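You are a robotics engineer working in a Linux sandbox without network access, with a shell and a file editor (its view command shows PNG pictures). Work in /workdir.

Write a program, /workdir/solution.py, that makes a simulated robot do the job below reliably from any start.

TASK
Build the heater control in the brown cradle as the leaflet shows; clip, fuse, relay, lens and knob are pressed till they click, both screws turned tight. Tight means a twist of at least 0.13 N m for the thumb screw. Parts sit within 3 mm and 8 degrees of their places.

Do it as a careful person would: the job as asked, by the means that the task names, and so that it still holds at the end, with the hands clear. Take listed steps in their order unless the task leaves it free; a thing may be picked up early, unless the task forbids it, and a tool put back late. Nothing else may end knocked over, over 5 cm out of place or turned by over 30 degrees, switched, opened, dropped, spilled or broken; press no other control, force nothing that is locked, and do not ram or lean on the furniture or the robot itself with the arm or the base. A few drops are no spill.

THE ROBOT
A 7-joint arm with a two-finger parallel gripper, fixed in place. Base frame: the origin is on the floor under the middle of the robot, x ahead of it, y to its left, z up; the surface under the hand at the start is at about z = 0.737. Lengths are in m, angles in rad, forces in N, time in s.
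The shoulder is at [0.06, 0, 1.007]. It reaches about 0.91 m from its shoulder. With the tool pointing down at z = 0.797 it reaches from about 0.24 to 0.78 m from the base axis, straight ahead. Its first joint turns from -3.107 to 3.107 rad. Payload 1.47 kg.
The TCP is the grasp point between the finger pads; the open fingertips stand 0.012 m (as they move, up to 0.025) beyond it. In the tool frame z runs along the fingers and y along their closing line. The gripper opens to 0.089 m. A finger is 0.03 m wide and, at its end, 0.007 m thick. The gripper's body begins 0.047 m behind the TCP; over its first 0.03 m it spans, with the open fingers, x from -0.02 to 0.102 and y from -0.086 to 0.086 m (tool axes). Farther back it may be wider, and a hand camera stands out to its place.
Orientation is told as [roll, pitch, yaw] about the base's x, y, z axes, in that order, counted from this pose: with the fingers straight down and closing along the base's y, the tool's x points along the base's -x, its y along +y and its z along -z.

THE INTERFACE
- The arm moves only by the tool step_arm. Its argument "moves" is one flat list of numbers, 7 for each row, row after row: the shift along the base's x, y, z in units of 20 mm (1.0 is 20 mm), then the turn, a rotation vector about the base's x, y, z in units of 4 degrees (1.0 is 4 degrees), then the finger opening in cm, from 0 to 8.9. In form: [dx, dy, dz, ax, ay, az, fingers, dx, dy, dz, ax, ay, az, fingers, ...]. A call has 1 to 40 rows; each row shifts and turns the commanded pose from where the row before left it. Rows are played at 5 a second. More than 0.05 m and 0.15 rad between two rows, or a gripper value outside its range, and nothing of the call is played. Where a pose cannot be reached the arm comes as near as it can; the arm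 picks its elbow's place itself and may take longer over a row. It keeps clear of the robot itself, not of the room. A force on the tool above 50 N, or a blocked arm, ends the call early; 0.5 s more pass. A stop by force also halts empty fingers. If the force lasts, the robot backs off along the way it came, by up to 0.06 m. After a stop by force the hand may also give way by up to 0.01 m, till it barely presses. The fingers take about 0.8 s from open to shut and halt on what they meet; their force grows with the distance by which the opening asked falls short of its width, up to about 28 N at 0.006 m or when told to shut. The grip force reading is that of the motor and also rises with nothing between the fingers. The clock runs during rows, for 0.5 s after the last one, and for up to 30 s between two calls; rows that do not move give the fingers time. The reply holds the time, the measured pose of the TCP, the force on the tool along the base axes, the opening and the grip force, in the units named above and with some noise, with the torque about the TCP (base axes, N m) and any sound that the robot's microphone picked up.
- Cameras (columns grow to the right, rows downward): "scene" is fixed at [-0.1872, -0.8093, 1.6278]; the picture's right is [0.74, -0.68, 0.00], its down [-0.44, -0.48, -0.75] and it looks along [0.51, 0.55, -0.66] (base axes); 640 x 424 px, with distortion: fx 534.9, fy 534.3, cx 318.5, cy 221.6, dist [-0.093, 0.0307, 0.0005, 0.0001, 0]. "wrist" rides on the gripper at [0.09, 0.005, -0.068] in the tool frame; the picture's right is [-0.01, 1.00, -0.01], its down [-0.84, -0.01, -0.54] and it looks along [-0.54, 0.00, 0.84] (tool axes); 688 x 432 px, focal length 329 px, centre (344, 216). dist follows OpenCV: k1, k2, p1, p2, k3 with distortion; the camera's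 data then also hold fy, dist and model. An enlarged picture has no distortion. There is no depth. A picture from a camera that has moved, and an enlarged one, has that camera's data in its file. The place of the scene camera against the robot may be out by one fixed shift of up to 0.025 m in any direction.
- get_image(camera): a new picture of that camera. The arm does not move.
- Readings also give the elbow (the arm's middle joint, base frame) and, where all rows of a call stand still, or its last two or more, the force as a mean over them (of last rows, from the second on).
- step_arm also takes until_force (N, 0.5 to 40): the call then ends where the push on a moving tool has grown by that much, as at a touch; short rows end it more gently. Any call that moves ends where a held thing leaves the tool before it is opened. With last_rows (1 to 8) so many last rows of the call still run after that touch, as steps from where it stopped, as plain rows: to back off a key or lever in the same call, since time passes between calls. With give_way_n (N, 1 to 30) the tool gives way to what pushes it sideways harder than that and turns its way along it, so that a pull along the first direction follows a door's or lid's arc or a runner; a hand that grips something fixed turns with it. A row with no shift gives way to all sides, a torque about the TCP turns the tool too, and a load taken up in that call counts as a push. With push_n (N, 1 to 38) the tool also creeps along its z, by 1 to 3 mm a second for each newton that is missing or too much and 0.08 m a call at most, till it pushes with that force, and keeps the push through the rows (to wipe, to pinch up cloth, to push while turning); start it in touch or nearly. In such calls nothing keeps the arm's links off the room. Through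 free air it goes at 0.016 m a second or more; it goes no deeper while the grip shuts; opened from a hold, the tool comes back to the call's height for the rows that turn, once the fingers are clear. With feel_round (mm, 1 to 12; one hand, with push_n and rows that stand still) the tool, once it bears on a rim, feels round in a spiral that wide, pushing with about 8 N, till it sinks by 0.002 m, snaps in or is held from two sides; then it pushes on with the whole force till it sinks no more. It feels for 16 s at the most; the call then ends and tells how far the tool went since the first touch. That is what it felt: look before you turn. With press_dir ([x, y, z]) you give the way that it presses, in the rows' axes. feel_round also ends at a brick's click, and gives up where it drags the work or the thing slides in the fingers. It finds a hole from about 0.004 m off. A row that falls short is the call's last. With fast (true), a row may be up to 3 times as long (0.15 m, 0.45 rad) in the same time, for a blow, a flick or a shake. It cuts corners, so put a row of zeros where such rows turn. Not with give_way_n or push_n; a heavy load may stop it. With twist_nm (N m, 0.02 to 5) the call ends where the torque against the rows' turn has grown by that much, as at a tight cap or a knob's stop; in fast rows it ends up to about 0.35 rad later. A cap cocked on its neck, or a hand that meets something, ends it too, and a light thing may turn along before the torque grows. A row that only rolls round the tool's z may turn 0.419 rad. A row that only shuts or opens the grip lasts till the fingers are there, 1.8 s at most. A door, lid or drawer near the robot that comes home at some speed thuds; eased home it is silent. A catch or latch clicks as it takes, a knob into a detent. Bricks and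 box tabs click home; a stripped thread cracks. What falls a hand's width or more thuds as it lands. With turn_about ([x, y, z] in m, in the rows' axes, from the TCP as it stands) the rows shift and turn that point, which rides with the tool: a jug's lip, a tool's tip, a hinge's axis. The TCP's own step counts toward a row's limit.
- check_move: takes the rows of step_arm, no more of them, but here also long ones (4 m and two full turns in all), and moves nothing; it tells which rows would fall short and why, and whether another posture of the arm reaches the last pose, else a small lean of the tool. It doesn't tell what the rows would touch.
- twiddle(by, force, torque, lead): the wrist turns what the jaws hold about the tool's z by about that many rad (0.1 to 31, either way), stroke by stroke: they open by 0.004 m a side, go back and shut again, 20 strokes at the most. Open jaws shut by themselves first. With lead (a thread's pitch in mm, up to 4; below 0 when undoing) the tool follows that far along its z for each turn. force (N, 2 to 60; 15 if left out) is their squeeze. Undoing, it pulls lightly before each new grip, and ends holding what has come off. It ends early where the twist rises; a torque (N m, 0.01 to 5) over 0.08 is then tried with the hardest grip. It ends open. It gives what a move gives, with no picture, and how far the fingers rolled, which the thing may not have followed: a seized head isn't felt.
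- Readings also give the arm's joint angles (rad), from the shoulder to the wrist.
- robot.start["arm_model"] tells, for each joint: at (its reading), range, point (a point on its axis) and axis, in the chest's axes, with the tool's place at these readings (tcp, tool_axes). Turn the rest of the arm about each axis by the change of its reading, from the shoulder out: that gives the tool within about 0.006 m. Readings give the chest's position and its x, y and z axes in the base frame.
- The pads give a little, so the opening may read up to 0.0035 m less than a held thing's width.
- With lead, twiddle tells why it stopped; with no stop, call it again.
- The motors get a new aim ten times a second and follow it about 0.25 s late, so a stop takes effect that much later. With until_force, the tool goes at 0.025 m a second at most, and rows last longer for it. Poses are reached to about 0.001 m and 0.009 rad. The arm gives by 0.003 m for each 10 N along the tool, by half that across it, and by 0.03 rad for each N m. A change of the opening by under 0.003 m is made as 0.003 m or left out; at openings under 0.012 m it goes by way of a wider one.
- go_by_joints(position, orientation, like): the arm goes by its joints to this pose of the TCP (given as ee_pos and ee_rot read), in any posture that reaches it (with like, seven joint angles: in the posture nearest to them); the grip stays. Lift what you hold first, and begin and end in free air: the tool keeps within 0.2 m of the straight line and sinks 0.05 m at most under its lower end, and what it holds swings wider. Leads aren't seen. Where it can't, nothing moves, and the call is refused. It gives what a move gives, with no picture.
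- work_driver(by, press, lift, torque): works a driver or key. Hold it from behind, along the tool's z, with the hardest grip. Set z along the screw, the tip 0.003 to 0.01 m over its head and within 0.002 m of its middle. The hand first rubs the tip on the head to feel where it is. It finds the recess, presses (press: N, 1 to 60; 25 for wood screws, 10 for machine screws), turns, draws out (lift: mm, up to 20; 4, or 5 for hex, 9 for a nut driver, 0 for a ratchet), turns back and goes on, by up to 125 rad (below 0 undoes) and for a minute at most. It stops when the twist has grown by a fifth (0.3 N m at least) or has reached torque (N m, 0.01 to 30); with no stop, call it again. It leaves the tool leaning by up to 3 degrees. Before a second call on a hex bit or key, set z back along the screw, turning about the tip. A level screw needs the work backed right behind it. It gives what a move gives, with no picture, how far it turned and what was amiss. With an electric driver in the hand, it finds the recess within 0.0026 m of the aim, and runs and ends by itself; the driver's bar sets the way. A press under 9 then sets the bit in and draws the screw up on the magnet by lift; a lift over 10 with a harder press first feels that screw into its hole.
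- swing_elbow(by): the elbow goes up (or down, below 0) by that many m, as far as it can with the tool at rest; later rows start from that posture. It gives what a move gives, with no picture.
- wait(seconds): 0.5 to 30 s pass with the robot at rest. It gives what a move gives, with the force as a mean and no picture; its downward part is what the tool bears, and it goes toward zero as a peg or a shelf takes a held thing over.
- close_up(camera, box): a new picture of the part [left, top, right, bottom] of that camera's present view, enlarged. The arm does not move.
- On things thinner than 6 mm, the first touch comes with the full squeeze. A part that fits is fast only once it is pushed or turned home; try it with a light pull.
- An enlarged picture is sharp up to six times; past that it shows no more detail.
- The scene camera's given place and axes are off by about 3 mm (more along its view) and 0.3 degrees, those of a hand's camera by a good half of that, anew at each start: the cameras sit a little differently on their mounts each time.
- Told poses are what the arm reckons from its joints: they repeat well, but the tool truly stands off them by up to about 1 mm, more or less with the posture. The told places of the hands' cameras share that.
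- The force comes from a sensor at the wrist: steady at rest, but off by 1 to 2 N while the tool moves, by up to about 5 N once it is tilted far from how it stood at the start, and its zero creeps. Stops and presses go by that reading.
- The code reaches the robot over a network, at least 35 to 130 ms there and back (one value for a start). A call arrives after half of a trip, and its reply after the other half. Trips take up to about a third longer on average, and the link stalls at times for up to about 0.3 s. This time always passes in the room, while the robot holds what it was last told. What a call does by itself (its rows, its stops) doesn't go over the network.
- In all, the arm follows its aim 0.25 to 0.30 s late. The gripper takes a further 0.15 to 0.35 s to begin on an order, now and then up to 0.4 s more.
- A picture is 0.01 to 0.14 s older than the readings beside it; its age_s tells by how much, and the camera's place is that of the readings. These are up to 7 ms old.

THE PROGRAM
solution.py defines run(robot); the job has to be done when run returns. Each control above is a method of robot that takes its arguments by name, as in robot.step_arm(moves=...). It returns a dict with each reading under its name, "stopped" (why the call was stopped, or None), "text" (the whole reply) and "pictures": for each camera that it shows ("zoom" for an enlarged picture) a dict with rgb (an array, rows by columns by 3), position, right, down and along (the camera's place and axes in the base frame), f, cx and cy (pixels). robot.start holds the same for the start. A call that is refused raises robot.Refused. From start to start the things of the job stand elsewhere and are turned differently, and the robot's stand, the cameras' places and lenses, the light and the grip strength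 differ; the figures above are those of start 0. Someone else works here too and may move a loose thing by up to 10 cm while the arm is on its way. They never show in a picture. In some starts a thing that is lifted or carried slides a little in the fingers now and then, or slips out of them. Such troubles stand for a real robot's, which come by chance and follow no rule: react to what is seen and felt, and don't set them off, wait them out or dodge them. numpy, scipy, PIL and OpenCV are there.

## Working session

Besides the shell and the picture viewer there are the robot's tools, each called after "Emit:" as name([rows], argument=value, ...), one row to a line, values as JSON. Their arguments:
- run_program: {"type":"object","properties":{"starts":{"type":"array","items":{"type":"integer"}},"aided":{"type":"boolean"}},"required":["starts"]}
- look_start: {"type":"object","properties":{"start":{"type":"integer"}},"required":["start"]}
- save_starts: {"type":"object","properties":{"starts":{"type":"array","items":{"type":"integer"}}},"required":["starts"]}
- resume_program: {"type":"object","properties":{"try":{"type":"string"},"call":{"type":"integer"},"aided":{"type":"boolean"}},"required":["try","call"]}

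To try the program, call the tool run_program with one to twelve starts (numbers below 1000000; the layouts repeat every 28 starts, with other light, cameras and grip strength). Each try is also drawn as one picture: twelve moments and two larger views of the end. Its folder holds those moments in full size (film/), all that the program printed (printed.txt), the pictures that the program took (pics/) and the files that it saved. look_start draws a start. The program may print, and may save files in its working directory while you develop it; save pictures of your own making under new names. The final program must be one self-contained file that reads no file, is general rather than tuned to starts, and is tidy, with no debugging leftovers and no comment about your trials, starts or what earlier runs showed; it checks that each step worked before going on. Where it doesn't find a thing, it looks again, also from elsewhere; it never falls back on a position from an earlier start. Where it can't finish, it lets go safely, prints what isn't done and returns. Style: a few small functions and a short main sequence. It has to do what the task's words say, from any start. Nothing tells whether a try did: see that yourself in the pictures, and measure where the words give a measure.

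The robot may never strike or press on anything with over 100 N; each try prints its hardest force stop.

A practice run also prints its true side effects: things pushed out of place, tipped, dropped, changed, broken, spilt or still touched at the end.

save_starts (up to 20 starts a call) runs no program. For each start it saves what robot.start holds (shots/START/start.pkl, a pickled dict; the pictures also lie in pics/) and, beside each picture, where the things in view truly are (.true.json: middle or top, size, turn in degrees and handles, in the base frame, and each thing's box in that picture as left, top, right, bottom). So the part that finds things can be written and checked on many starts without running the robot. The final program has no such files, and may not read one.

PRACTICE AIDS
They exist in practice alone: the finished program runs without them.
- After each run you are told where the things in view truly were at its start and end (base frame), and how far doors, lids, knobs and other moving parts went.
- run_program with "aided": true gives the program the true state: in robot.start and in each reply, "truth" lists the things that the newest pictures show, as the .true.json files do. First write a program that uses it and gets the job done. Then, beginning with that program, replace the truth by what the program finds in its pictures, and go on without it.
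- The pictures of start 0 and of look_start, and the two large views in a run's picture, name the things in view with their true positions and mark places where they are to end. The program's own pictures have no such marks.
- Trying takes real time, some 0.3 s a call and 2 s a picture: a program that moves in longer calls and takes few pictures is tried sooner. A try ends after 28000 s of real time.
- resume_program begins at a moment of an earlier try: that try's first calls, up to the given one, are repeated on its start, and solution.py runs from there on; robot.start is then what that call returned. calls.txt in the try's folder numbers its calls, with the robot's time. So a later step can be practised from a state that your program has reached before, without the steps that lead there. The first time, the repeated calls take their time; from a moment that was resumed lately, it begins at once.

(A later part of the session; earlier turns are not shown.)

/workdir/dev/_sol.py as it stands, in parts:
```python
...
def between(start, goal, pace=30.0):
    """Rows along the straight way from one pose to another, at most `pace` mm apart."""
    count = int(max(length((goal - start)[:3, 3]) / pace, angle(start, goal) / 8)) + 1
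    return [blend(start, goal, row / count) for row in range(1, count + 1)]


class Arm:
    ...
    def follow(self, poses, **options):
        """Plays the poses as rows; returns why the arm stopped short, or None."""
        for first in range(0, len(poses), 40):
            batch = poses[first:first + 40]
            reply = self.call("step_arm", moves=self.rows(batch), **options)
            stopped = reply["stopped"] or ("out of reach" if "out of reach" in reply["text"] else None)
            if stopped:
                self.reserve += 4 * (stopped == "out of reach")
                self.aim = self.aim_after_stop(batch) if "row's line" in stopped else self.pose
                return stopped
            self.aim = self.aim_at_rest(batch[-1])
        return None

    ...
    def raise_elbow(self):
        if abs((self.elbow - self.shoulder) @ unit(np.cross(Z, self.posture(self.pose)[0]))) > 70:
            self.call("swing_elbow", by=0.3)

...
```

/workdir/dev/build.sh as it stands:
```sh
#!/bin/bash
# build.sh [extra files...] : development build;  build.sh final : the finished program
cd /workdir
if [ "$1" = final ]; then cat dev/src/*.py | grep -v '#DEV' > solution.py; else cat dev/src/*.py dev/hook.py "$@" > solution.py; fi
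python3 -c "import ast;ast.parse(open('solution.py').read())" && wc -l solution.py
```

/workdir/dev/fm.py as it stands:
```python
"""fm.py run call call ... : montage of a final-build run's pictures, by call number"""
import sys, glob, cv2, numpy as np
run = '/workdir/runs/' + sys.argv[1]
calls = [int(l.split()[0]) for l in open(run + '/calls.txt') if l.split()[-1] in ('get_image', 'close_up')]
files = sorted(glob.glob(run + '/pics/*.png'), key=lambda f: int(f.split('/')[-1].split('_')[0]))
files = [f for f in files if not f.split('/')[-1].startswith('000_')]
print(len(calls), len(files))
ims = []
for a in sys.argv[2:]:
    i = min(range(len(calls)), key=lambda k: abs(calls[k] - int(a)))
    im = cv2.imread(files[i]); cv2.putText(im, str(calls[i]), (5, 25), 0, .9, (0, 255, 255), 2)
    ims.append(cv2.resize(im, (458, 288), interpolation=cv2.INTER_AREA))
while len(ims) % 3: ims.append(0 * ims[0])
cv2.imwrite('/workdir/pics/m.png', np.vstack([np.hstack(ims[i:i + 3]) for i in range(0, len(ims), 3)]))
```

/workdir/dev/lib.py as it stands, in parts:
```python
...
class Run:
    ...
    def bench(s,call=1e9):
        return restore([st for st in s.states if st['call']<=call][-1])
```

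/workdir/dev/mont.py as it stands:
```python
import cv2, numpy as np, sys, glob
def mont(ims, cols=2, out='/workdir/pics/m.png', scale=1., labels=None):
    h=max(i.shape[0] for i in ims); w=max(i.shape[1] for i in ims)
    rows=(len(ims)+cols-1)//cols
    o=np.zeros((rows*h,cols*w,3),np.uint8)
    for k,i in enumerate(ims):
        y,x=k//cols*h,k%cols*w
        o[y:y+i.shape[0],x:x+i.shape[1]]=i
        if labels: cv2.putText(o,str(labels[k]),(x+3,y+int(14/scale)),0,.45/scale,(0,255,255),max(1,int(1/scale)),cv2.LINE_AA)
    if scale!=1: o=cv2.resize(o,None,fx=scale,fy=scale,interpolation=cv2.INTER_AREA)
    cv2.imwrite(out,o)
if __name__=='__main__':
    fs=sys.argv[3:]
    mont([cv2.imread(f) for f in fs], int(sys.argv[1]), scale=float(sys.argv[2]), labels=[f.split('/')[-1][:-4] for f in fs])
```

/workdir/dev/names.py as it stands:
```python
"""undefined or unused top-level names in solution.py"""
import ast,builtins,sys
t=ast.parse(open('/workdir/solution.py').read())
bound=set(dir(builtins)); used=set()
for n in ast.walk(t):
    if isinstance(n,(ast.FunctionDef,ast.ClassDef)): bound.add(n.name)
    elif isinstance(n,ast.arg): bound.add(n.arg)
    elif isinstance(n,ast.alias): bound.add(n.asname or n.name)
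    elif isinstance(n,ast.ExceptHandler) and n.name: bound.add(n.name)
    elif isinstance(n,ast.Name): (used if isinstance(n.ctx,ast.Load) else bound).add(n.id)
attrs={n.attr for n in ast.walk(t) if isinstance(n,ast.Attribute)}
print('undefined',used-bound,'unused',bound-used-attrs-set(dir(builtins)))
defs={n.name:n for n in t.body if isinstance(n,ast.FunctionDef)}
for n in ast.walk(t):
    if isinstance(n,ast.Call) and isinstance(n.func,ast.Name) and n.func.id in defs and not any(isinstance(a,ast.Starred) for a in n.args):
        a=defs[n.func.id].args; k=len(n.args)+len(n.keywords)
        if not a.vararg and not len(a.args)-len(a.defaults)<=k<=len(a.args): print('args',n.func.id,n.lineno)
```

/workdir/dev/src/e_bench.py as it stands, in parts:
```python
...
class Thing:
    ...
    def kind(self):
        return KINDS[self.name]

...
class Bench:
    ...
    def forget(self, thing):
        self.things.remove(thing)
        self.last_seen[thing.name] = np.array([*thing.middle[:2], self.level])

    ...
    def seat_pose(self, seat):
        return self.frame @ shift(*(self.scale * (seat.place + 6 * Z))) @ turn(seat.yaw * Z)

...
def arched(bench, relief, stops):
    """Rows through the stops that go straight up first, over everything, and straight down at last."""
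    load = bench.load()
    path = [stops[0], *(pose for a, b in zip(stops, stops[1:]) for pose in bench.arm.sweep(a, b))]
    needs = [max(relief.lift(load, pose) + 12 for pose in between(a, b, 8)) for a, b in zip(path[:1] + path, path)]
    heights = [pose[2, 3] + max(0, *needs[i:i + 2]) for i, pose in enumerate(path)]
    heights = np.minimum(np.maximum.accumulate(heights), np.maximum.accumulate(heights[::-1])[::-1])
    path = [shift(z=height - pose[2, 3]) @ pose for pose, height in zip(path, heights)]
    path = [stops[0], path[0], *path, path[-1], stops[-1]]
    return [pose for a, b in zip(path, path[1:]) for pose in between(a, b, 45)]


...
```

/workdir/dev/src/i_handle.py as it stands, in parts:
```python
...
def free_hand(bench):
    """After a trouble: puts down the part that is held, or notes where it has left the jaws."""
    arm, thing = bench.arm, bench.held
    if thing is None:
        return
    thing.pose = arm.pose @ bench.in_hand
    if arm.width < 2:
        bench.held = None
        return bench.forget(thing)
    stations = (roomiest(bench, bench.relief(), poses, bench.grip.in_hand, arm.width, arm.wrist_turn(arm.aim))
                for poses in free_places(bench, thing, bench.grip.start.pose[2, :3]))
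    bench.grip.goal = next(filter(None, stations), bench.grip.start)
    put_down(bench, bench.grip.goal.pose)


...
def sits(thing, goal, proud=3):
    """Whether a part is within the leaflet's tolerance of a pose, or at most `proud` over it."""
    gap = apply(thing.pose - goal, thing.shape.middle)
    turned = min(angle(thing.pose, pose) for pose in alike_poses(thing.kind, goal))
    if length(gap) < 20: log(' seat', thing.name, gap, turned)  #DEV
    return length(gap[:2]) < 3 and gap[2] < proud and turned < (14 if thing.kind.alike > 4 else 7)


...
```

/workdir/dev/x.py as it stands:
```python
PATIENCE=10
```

View /workdir/pics/m.png

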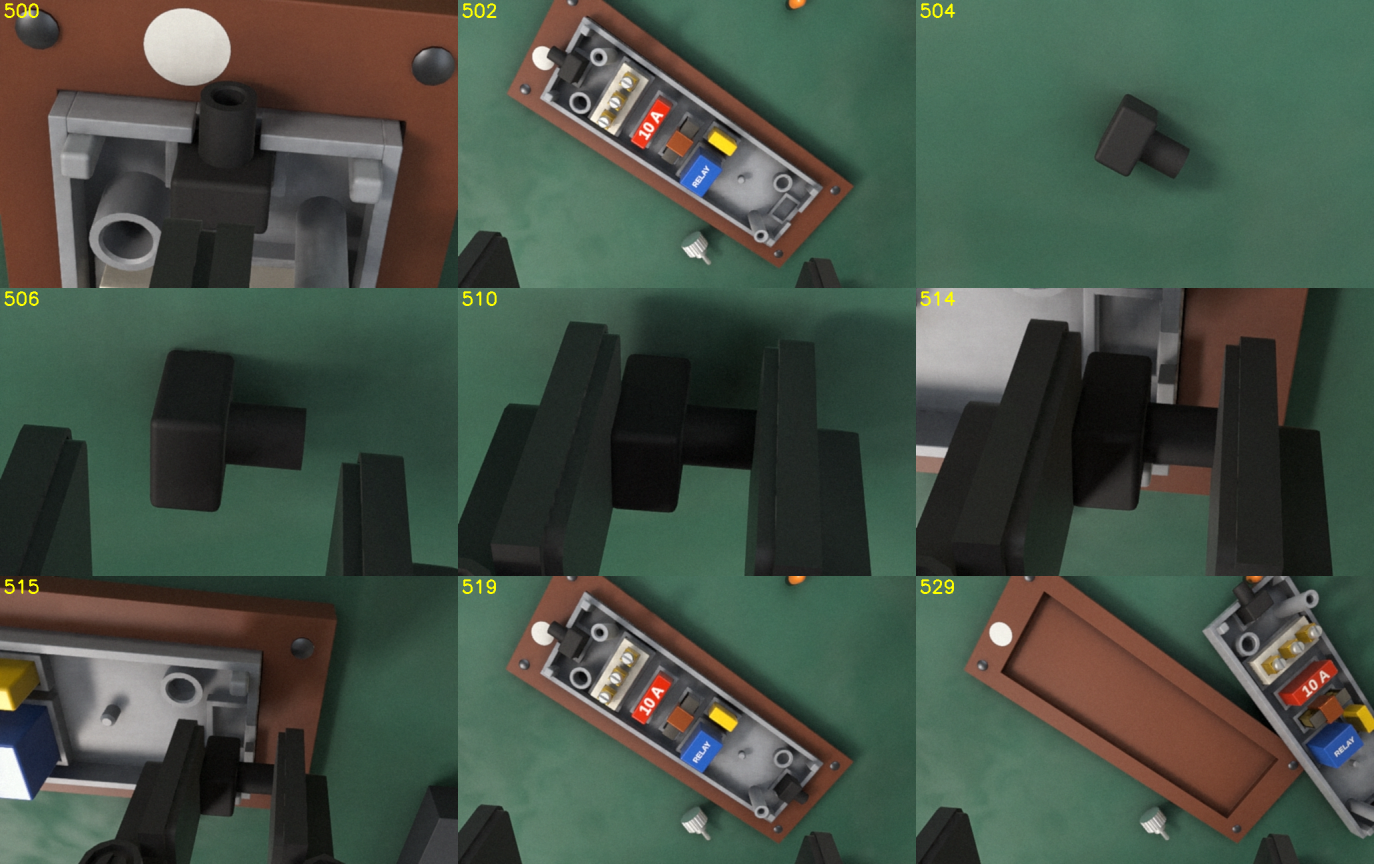

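```bash
cd /workdir/runs; grep -h "grip grommet" 04[0-8]*/log.txt | sed -E 's/^\[[^]]*\]//' | cut -c1-150 | awk '{print}' | sort -k6,6n | awk '{w=$6; k=(w>19)?"long":"cross"; n[k]++; if (k=="long") print} END{for (k in n) print k, n[k]}' | tail -30; grep -h "grip grommet" 048*/log.txt | sed -E 's/^\[[^]]*\]//' | cut -c1-150
```

```text
 grip grommet merit 0.58 w 19.5 mid [-6.   0.  23.6] | f/l [-116.    0.] lift 0.0 gap 8 tw 27 | f/l [-128.   -0.] lift 2.3 gap 5 tw 1
 grip grommet merit 0.71 w 19.6 mid [-6.  -0.  23.5] | f/l [-180.   -0.] lift 0.0 gap 8 tw 84 | f/l [-141.   -0.] lift 2.4 gap 8 tw 0
 grip grommet merit 0.62 w 19.7 mid [-6.   0.  23.5] | f/l [-162.    0.] lift 0.0 gap 8 tw 36 | f/l [-177.   -0.] lift 2.4 gap 8 tw -19
 grip grommet merit 0.69 w 19.7 mid [-6.   0.  23.5] | f/l [-138.    0.] lift 0.0 gap 8 tw 18 | f/l [-139.   -0.] lift 2.4 gap 8 tw -14
 grip grommet merit 0.71 w 19.7 mid [-6.   0.  23.5] | f/l [-180.   -0.] lift 0.0 gap 8 tw 84 | f/l [-141.   -0.] lift 2.4 gap 8 tw 0
 grip grommet merit 0.63 w 20.1 mid [-6.   0.  23.5] | f/l [-216.    0.] lift 0.0 gap 8 tw 103 | f/l [-138.   -0.] lift 2.4 gap 8 tw -9
 grip grommet merit 0.64 w 20.2 mid [-6.  -0.  23.5] | f/l [-218.   -0.] lift 0.0 gap 8 tw 133 | f/l [-131.   -0.] lift 2.4 gap 8 tw -5
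 grip grommet merit 0.60 w 20.3 mid [-6.   0.  23.4] | f/l [-233.    0.] lift 0.0 gap 8 tw 99 | f/l [-186.   -0.] lift 2.4 gap 8 tw -14
 grip grommet merit 0.70 w 20.3 mid [-6.   0.  23.4] | f/l [-85.   0.] lift 0.0 gap 8 tw -39 | f/l [-131.   -0.] lift 2.4 gap 8 tw -17
 grip grommet merit 0.71 w 20.3 mid [-6.  -0.  23.4] | f/l [-94.   0.] lift 0.0 gap 8 tw 13 | f/l [-136.   -0.] lift 2.4 gap 8 tw -4
 grip grommet merit 0.71 w 20.3 mid [-6.  -0.  23.4] | f/l [-95.   0.] lift 0.0 gap 8 tw 13 | f/l [-136.   -0.] lift 2.4 gap 8 tw -4
 grip grommet merit 0.85 w 20.5 mid [-6.   0.  23.4] | f/l [-121.    0.] lift 0.0 gap 8 tw 21 | f/l [-129.   -0.] lift 1.7 gap 8 tw -13
 grip grommet merit 0.63 w 20.7 mid [-6.  -0.  23.4] | f/l [32.  0.] lift 0.0 gap 8 tw -133 | f/l [-129.   -0.] lift 1.7 gap 8 tw -7
 grip grommet merit 0.77 w 20.8 mid [-6.  -0.  23.4] | f/l [-131.    0.] lift 0.0 gap 8 tw 25 | f/l [-138.   -0.] lift 1.7 gap 8 tw -14
 grip grommet merit 0.73 w 21.0 mid [-6.   0.  23.3] | f/l [-151.    0.] lift 0.0 gap 8 tw 63 | f/l [-139.   -0.] lift 1.7 gap 8 tw 2
 grip grommet merit 0.32 w 21.1 mid [-6.   0.  25.1] | f/l [-185.   -5.] lift 0.0 gap 8 tw -6 | f/l [-177.   -5.] lift 1.6 gap 8 tw -15
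 grip grommet merit 0.82 w 21.1 mid [-6.  -0.  23.3] | f/l [-133.    0.] lift 0.0 gap 8 tw -17 | f/l [-140.   -0.] lift 1.7 gap 8 tw -4
 grip grommet merit 0.55 w 21.3 mid [-3.  -0.  22.6] | f/l [-34.   0.] lift 0.0 gap 8 tw -80 | f/l [-137.   -0.] lift 1.0 gap 3 tw -3
 grip grommet merit 0.61 w 21.3 mid [-6.  -0.  23.3] | f/l [-199.    0.] lift 0.0 gap 8 tw 109 | f/l [-130.   -0.] lift 1.7 gap 8 tw -2
 grip grommet merit 0.70 w 21.3 mid [-6.  -0.  23.3] | f/l [-126.    0.] lift 0.0 gap 8 tw -14 | f/l [-184.   -0.] lift 1.7 gap 8 tw -21
 grip grommet merit 0.65 w 21.5 mid [-6.  -0.  23.2] | f/l [-17.   0.] lift 0.0 gap 8 tw -146 | f/l [-184.   -0.] lift 1.7 gap 8 tw -26
 grip grommet merit 0.67 w 21.5 mid [-6.   0.  23.2] | f/l [88.  0.] lift 0.0 gap 8 tw 157 | f/l [-142.   -0.] lift 1.7 gap 8 tw -8
 grip grommet merit 0.49 w 21.8 mid [-6.  -0.  23.2] | f/l [48.  0.] lift 0.0 gap 8 tw -152 | f/l [-138.   -0.] lift 2.0 gap 8 tw -18
 grip grommet merit 0.63 w 21.9 mid [-6.  -0.  23.2] | f/l [-64.   0.] lift 0.0 gap 8 tw -27 | f/l [-130.   -0.] lift 2.0 gap 8 tw 1
 grip grommet merit 0.63 w 21.9 mid [-6.  -0.  23.2] | f/l [-64.   0.] lift 0.0 gap 8 tw -27 | f/l [-130.   -0.] lift 2.0 gap 8 tw 2
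 grip grommet merit 0.63 w 21.9 mid [-6.  -0.  23.2] | f/l [-64.   0.] lift 0.0 gap 8 tw -27 | f/l [-130.   -0.] lift 2.0 gap 8 tw 2
 grip grommet merit 0.50 w 22.5 mid [-3.  -0.  23.1] | f/l [-118.    0.] lift 0.0 gap 8 tw -72 | f/l [-179.   -0.] lift 2.0 gap 5 tw -15
 grip grommet merit 0.59 w 22.6 mid [-6.  -0.  23.1] | f/l [-64.   0.] lift 0.0 gap 8 tw -41 | f/l [-137.   -0.] lift 2.0 gap 8 tw -14
cross 35
long 28
 grip grommet merit 0.12 w 15.4 mid [-3.7 -0.  25.6] | f/l [-180.    0.] lift 0.0 gap 8 tw 77 | f/l [-41.   0.] lift 5.4 gap 3 tw -77
 grip grommet merit 0.64 w 20.2 mid [-6.  -0.  23.5] | f/l [-218.   -0.] lift 0.0 gap 8 tw 133 | f/l [-131.   -0.] lift 2.4 gap 8 tw -5
 grip grommet merit 0.03 w 17.1 mid [ 3.1 -0.  29.6] | f/l [86. -0.] lift 8.3 gap 8 tw 102 | f/l [-269.   -0.] lift 0.0 gap 5 tw 99
 grip grommet merit 0.50 w 22.5 mid [-3.  -0.  23.1] | f/l [-118.    0.] lift 0.0 gap 8 tw -72 | f/l [-179.   -0.] lift 2.0 gap 5 tw -15
 grip grommet merit 0.01 w 15.4 mid [-3.7 -0.  25.6] | f/l [-163.    0.] lift 0.0 gap 8 tw 7 | f/l [-51.  -0.] lift 5.4 gap 3 tw -85
 grip grommet merit 0.15 w 15.4 mid [ 3.7  0.  26.3] | f/l [-210.    0.] lift 0.0 gap 8 tw 98 | f/l [-51.   0.] lift 6.1 gap 5 tw -104
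 grip grommet merit 0.10 w 15.9 mid [ 3.6 -0.  25.5] | f/l [-80.  -5.] lift 0.0 gap 8 tw -49 | f/l [-228.   -5.] lift 5.3 gap 3 tw 87
 grip grommet merit 0.77 w 20.8 mid [-6.  -0.  23.4] | f/l [-131.    0.] lift 0.0 gap 8 tw 25 | f/l [-138.   -0.] lift 1.7 gap 8 tw -14
 grip grommet merit 0.07 w 14.9 mid [-3.9 -0.  25.6] | f/l [-118.    0.] lift 0.0 gap 8 tw -3 | f/l [-38.   0.] lift 5.7 gap 3 tw -69
 grip grommet merit 0.58 w 19.5 mid [-6.   0.  23.6] | f/l [-116.    0.] lift 0.0 gap 8 tw 27 | f/l [-128.   -0.] lift 2.3 gap 5 tw 1
 grip grommet merit 0.20 w 17.1 mid [ 3.2  0.  26.2] | f/l [-130.   -5.] lift 0.0 gap 8 tw -49 | f/l [89. -5.] lift 5.2 gap 5 tw 91
 grip grommet merit 0.21 w 17.1 mid [ 3.2  0.  26.2] | f/l [-238.   -5.] lift 0.0 gap 8 tw 79 | f/l [-91.  -5.] lift 5.2 gap 5 tw -96
 grip grommet merit -0.04 w 16.1 mid [-3.2 -0.  26.7] | f/l [-166.  -10.] lift 0.0 gap 8 tw -5 | f/l [-87. -10.] lift 5.5 gap 5 tw -62
 grip grommet merit 0.32 w 21.1 mid [-6.   0.  25.1] | f/l [-185.   -5.] lift 0.0 gap 8 tw -6 | f/l [-177.   -5.] lift 1.6 gap 8 tw -15
 grip grommet merit 0.09 w 15.5 mid [-3.7 -0.  25.6] | f/l [-36.   0.] lift 0.0 gap 8 tw -79 | f/l [-41.   0.] lift 5.3 gap 3 tw -85
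 grip grommet merit 0.70 w 20.3 mid [-6.   0.  23.4] | f/l [-85.   0.] lift 0.0 gap 8 tw -39 | f/l [-131.   -0.] lift 2.4 gap 8 tw -17
```

```bash
cd /workdir/runs/049_start129; awk '$2>1255 && $2<1420' calls.txt | sed 's/ s / /; s/step_arm/s/; s/close_up/CU/; s/get_image/IM/; s/swing_elbow/e/' | tr '\n' ';'; cat /workdir/dev/lib.py; grep -n "#DEV" /workdir/dev/src/*.py | cut -c1-170
```

```text
745 1259.3 twiddle;746 1263.9 s;747 1265.2 s;748 1266.4 s;749 1306.9 twiddle;750 1311.6 s;751 1313.0 s;752 1354.4 twiddle;753 1359.0 s;754 1360.5 s;755 1373.5 twiddle;756 1375.3 s;757 1376.3 s;758 1377.8 s;759 1377.9 CU;760 1381.8 s;761 1381.8 CU;762 1383.5 s;763 1383.5 CU;764 1387.9 s;765 1387.9 IM;766 1393.8 s;767 1393.9 IM;768 1397.0 s;769 1397.1 IM;770 1400.7 s;771 1401.7 e;772 1401.8 IM;773 1405.3 s;774 1405.4 IM;775 1408.7 s;776 1408.8 IM;777 1409.0 CU;778 1410.8 CU;779 1413.3 s;780 1414.6 e;781 1414.7 IM;782 1417.5 s;783 1417.5 IM;784 1417.8 CU;import glob, sys, pickle, time
sys.path.insert(0,'/workdir/dev')
SRC=''.join(open(f).read() for f in sorted(glob.glob('/workdir/dev/src/*.py')))
open('/workdir/dev/_sol.py','w').write(SRC+open('/workdir/dev/hook.py').read()+'''
def log(*a):
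    if DEV.get('verbose'): print(*[round(float(x), 2) if isinstance(x, (float, np.floating)) else x for x in a])
def save(*a): pass
''')
from _sol import *
import _sol
from mont import mont
np.set_printoptions(precision=2, suppress=True, linewidth=200)
def campose(pic):
    T=np.eye(4); R=np.c_[pic['right'],pic['down'],pic['along']]; u,_,v=np.linalg.svd(R); T[:3,:3]=u@v; T[:3,3]=np.array(pic['position'])*1000; return T
def draw(view, items, gain=1., crop=None, size=None):
    im=np.clip(view.rgb[:,:,::-1]*gain,0,255).astype(np.uint8).copy(); allp=[]
    cs=[view.contour(s,T)[1] for s,T in items]
    o=np.zeros(2); k=1
    if crop and len(cs) and len(cs[0]):
        lo,hi=cs[0].min(0),cs[0].max(0); h=(hi-lo).max()/2*crop; o=(lo+hi)/2-h; k=size/(2*h)
        im=cv2.warpAffine(im,np.array([[k,0,-k*o[0]],[0,k,-k*o[1]]]),(size,size),flags=cv2.INTER_CUBIC)
    for px,col in zip(cs,itertools.cycle([(255,0,255),(0,255,255),(255,255,0),(0,0,255)])):
        for p in (px-o)*k: cv2.circle(im,tuple(np.int32(np.round(p*16))),12,col,-1,cv2.LINE_AA,4)
    return im

class Run:
    def __init__(s,name):
        s.dir=sorted(glob.glob(f'/workdir/runs/{name}'))[-1]
        s.views={v[0]:v for v in load_all(s.dir+'/views.pkl')}
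        try: s.states=load_all(s.dir+'/states.pkl')
        except FileNotFoundError: s.states=[]
        files=[f for f in sorted(glob.glob(s.dir+'/pics/*.png'),key=lambda f:int(f.split('/')[-1].split('_')[0])) if '/000_' not in f]
        s.files=dict(zip(sorted(s.views),files[-len(s.views):] if len(files)>=len(s.views) else files))
    def view(s,n):
        _,f,c,cp,tp,w=s.views[n]
        v=View(dict(rgb=cv2.imread(s.files[n])[:,:,::-1].copy(),f=f,cx=c[0]+.5,cy=c[1]+.5),cp,[(finger_screen(round(2*w)/2),tp)]); v.tool=tp; v.number=n
        return v
    def bench(s,call=1e9):
        return restore([st for st in s.states if st['call']<=call][-1])
/workdir/dev/src/d_arm.py:138:        log(' twiddle', self.pose[:3, 3], self.force, self.width, reply['text'].split('fingers rolled')[1].replace('\n', ' ')[:250], reply['
/workdir/dev/src/d_arm.py:155:        log('untwist', np.array(like), self.joints)  #DEV
/workdir/dev/src/f_setup.py:92:    log('cal', values, np.array(quality))  #DEV
/workdir/dev/src/f_setup.py:148:            log('level', spot, error[2, 3], arm.force)  #DEV
/workdir/dev/src/g_search.py:188:            thing.note = np.array([score, edges, overlap, colour_match(clear, thing, ground)])  #DEV
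/workdir/dev/src/g_search.py:189:    log('identify', view.number, round(patch.area), *[f'{t.name} {t.pose[2, :3].round()} {t.pose[2, 3] - bench.level:.0f} {t.note}' for _
/workdir/dev/src/g_search.py:228:    log(' there', thing.name, view.number, agreement([view], thing.shape, thing.pose), colour_match(view, thing, ground))  #DEV
/workdir/dev/src/g_search.py:248:            log('gone', thing.name, wide.number)  #DEV
/workdir/dev/src/g_search.py:271:    log('rack', views[0].number, agreement(views, rack.shape, rack.pose), (inverse(bench.frame) @ rack.pose)[:3, 3] / bench.scale, rotati
/workdir/dev/src/g_search.py:318:    log('fallen', bench.work.number, view.number, change.max(), *[cv2.contourArea(o) * CELL ** 2 for o in outlines]); DEV['change'] = now
/workdir/dev/src/g_search.py:344:    log(' pointer', view.number, len(line), spread, outward, wrap(heading(along * outward) - 90))  #DEV
/workdir/dev/src/g_search.py:356:    log(' holes', tones[0].mean(1))  #DEV
/workdir/dev/src/g_search.py:407:            log(' end', pose[:3, 2], agreement(views, thing.shape, refine(views, thing.shape, pose)))  #DEV
/workdir/dev/src/g_search.py:424:    log('marks', thing.name, views[0].number, *[f'{n}: {100 * busyness(views, thing, thing.pose, n):.1f}' for n in (X, -X, Y, -Y, Z, -Z)]
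/workdir/dev/src/i_handle.py:9:        log('  settle', (arm.pose - goal)[:3, 3], rotation_vector(inverse(goal) @ arm.pose))  #DEV
/workdir/dev/src/i_handle.py:24:    log(' take', thing.name, views[0].number, agreement(views, shape, thing.pose), 'foot', bench.height(thing), thing.pose[2, :3], apply(t
/workdir/dev/src/i_handle.py:36:    log(' shut', arm.width, grip.width, (inverse(arm.pose) @ tool)[:3, 3], arm.force)  #DEV
/workdir/dev/src/i_handle.py:60:    log(' hold', thing.name, views[0].number, agreement(views, thing.shape, seen), (hand_turn(facing_and_lean(arm.pose)[0]))[:3, :3].T @ (
/workdir/dev/src/i_handle.py:84:        log(' host', host.name, view.number, agreement(views, host.shape, seen), bench.frame[:3, :3].T @ (seen @ inverse(host.pose) @ goal
/workdir/dev/src/i_handle.py:141:    log(' put', misfit(bench, pose), bench.arm.force)  #DEV
/workdir/dev/src/i_handle.py:171:        log(' down', attempt, misfit(bench, goal), arm.force)  #DEV
/workdir/dev/src/i_handle.py:193:    log(' touch', (arm.pose - tool)[:3, 3])  #DEV
/workdir/dev/src/i_handle.py:197:    log(' press', arm.clicked, (arm.pose - tool)[:3, 3], arm.force, (arm.aim - touch)[:3, 3])  #DEV
/workdir/dev/src/i_handle.py:222:    if length(gap) < 20: log(' seat', thing.name, gap, turned)  #DEV
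/workdir/dev/src/i_handle.py:243:    log(' top', misfit(bench, goal), bench.arm.force)  #DEV
/workdir/dev/src/i_handle.py:258:    DEV['goal'] = goal; save(bench, f'in {thing.name}')  #DEV
/workdir/dev/src/i_handle.py:286:    log('fish', name, arm.opening, apply(inverse(bench.frame), tool[:3, 3]), (arm.pose - tool)[:3, 3])  #DEV
/workdir/dev/src/i_handle.py:288:    log(' pinched', arm.width, arm.force)  #DEV
/workdir/dev/src/i_handle.py:318:            log(' drag', thing.name, aside, reach, lean, facing, (arm.pose - tool)[:3, 3], arm.force)  #DEV
/workdir/dev/src/i_handle.py:320:            log(' dragged', (arm.pose - tool)[:3, 3], arm.force)  #DEV
/workdir/dev/src/j_main.py:47:    show('aside', thing, grip)  #DEV
/workdir/dev/src/j_main.py:85:        show('grip', thing, grip)  #DEV
/workdir/dev/src/j_main.py:104:            patience(trouble)  #DEV
/workdir/dev/src/j_main.py:105:        save(bench, f'during {seat.name}')  #DEV
```

```bash
cd /workdir/runs/049_start129; awk '$2>860 && $2<1010' calls.txt | sed 's/ s / /; s/step_arm/s/; s/close_up/CU/; s/get_image/IM/; s/swing_elbow/e/' | tr '\n' ';'
```

```text
548 863.4 s;549 864.8 s;550 866.7 s;551 866.7 CU;552 870.7 s;553 870.8 CU;554 873.4 s;555 874.5 e;556 874.5 CU;557 879.8 s;558 879.9 CU;559 881.0 s;560 882.6 s;561 884.0 s;562 884.1 CU;563 885.8 s;564 889.6 s;565 891.7 s;566 894.3 s;567 896.8 go_by_joints;568 900.6 s;569 900.7 CU;570 905.2 s;571 905.3 IM;572 911.2 s;573 912.6 e;574 912.6 IM;575 915.9 s;576 915.9 IM;577 919.6 s;578 919.7 IM;579 923.4 s;580 923.4 IM;581 926.7 s;582 926.7 IM;583 929.2 s;584 929.2 IM;585 932.1 s;586 932.1 IM;587 935.0 s;588 935.0 IM;589 935.3 CU;590 938.6 s;591 938.6 IM;592 941.5 s;593 941.6 IM;594 944.8 s;595 944.9 IM;596 947.7 s;597 947.7 IM;598 950.6 s;599 950.6 IM;600 953.5 s;601 953.6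 IM;602 956.5 s;603 956.6 IM;604 963.0 s;605 963.1 IM;606 968.7 s;607 968.7 IM;608 971.3 s;609 971.4 IM;610 974.2 s;611 974.2 IM;612 974.5 CU;613 975.0 CU;614 978.4 s;615 979.6 e;616 979.7 IM;617 982.8 s;618 982.8 IM;619 986.1 s;620 986.1 IM;621 989.5 s;622 989.6 IM;623 992.4 s;624 993.8 e;625 993.9 IM;626 996.7 s;627 996.8 IM;628 999.7 s;629 999.8 IM;630 1002.8 s;631 1002.9 IM;632 1009.1 s;633 1009.2 IM;
```

```bash
cd /workdir/dev; python3 fm.py 049_start129 556 562 571 580 582 584 588 589 602
```

```text
304 304
```

View /workdir/pics/m.png

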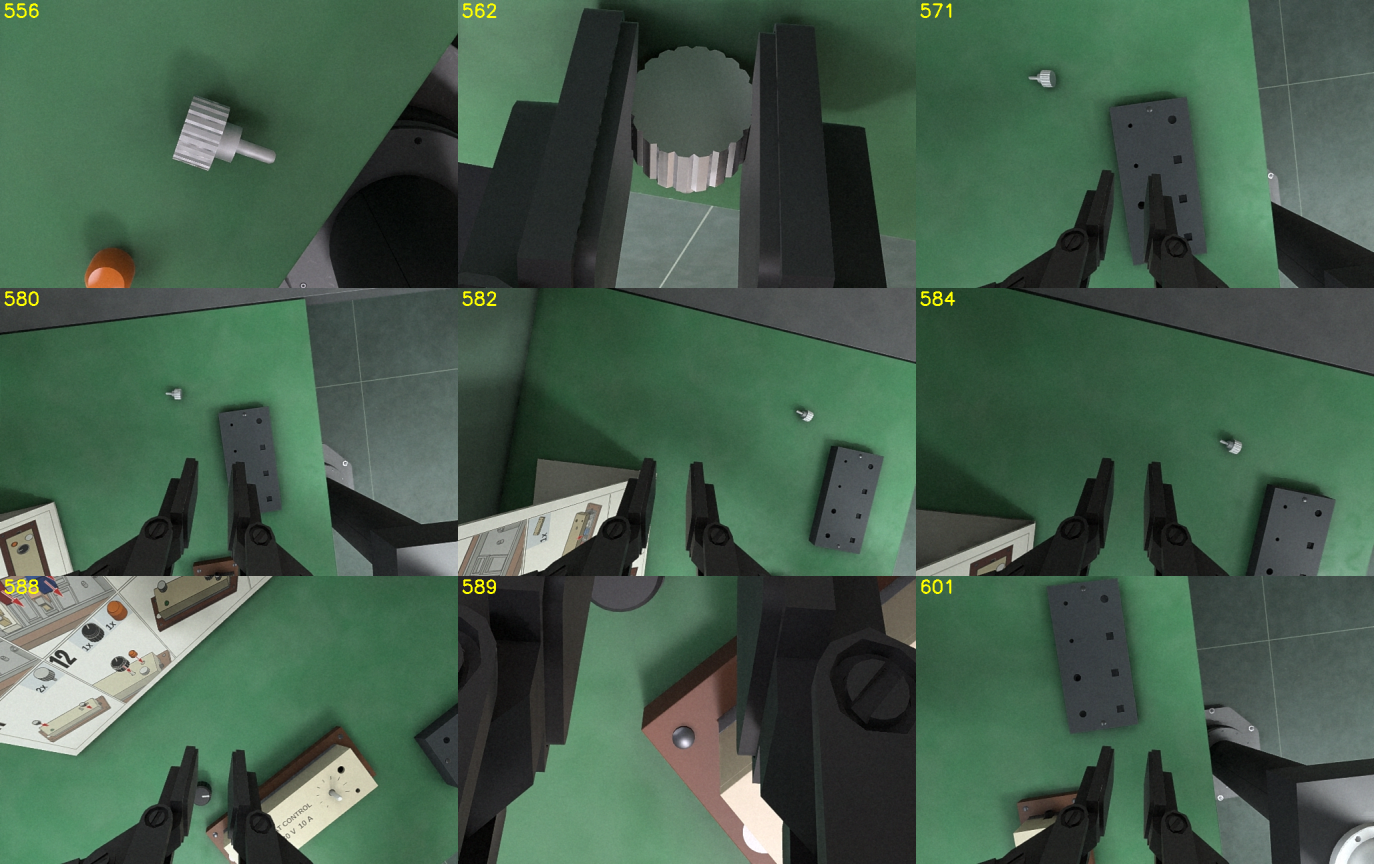

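```bash
cd /workdir/dev; cat ed.py; python3 - <<'EOF'
import re
def sub(f, a, b):
    p='/workdir/dev/src/'+f; s=open(p).read(); assert s.count(a)==1,(f,a,s.count(a)); open(p,'w').write(s.replace(a,b))
sub('e_bench.py','''    """Rows through the stops that go straight up first, over everything, and straight down at last."""
    load = bench.load()
''','''    """Rows through the stops that go straight up first, over everything, and straight down at last.
    A round part is carried slowly, so that it does not roll far if it falls."""
    load, pace = bench.load(), 18 if bench.held and not bench.held.kind.jaws else 45
''')
sub('e_bench.py','for pose in between(a, b, 45)]','for pose in between(a, b, pace)]')
sub('i_handle.py','''    if arm.width < 2:
        bench.held = None
        return bench.forget(thing)
''','''    if arm.width < 2:
        bench.held = None
        if not sits(thing, bench.seat_pose(bench.seat), 30):
            bench.forget(thing)
        return
''')
EOF
./build.sh dev/x.py; python3 names.py
```

```text
def sub(f, *pairs):
    p=f'/workdir/dev/src/{f}.py' if '/' not in f else f; s=open(p).read()
    for a,b in zip(pairs[::2],pairs[1::2]):
        assert s.count(a)==1, (f,s.count(a),a)
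        s=s.replace(a,b)
    open(p,'w').write(s)
def redef(f, name, new):
    """replace a top-level def (or delete with new='')"""
    import re
    p=f'/workdir/dev/src/{f}.py'; s=open(p).read()
    m=re.search(r'^def '+name+r'\(.*?(?=\n\n\n|\Z)', s, re.S|re.M); assert m,name
    end=m.end(); tail=s[end:]
    if new: s=s[:m.start()]+new.strip('\n')+(tail or '\n')
    else: s=s[:m.start()]+tail[3:] if tail else s[:m.start()].rstrip('\n')+'\n'
    open(p,'w').write(s)
2246 solution.py
undefined set() unused {'os', 'sys', 'run', 'pose_key', '__init__', '_'}
```

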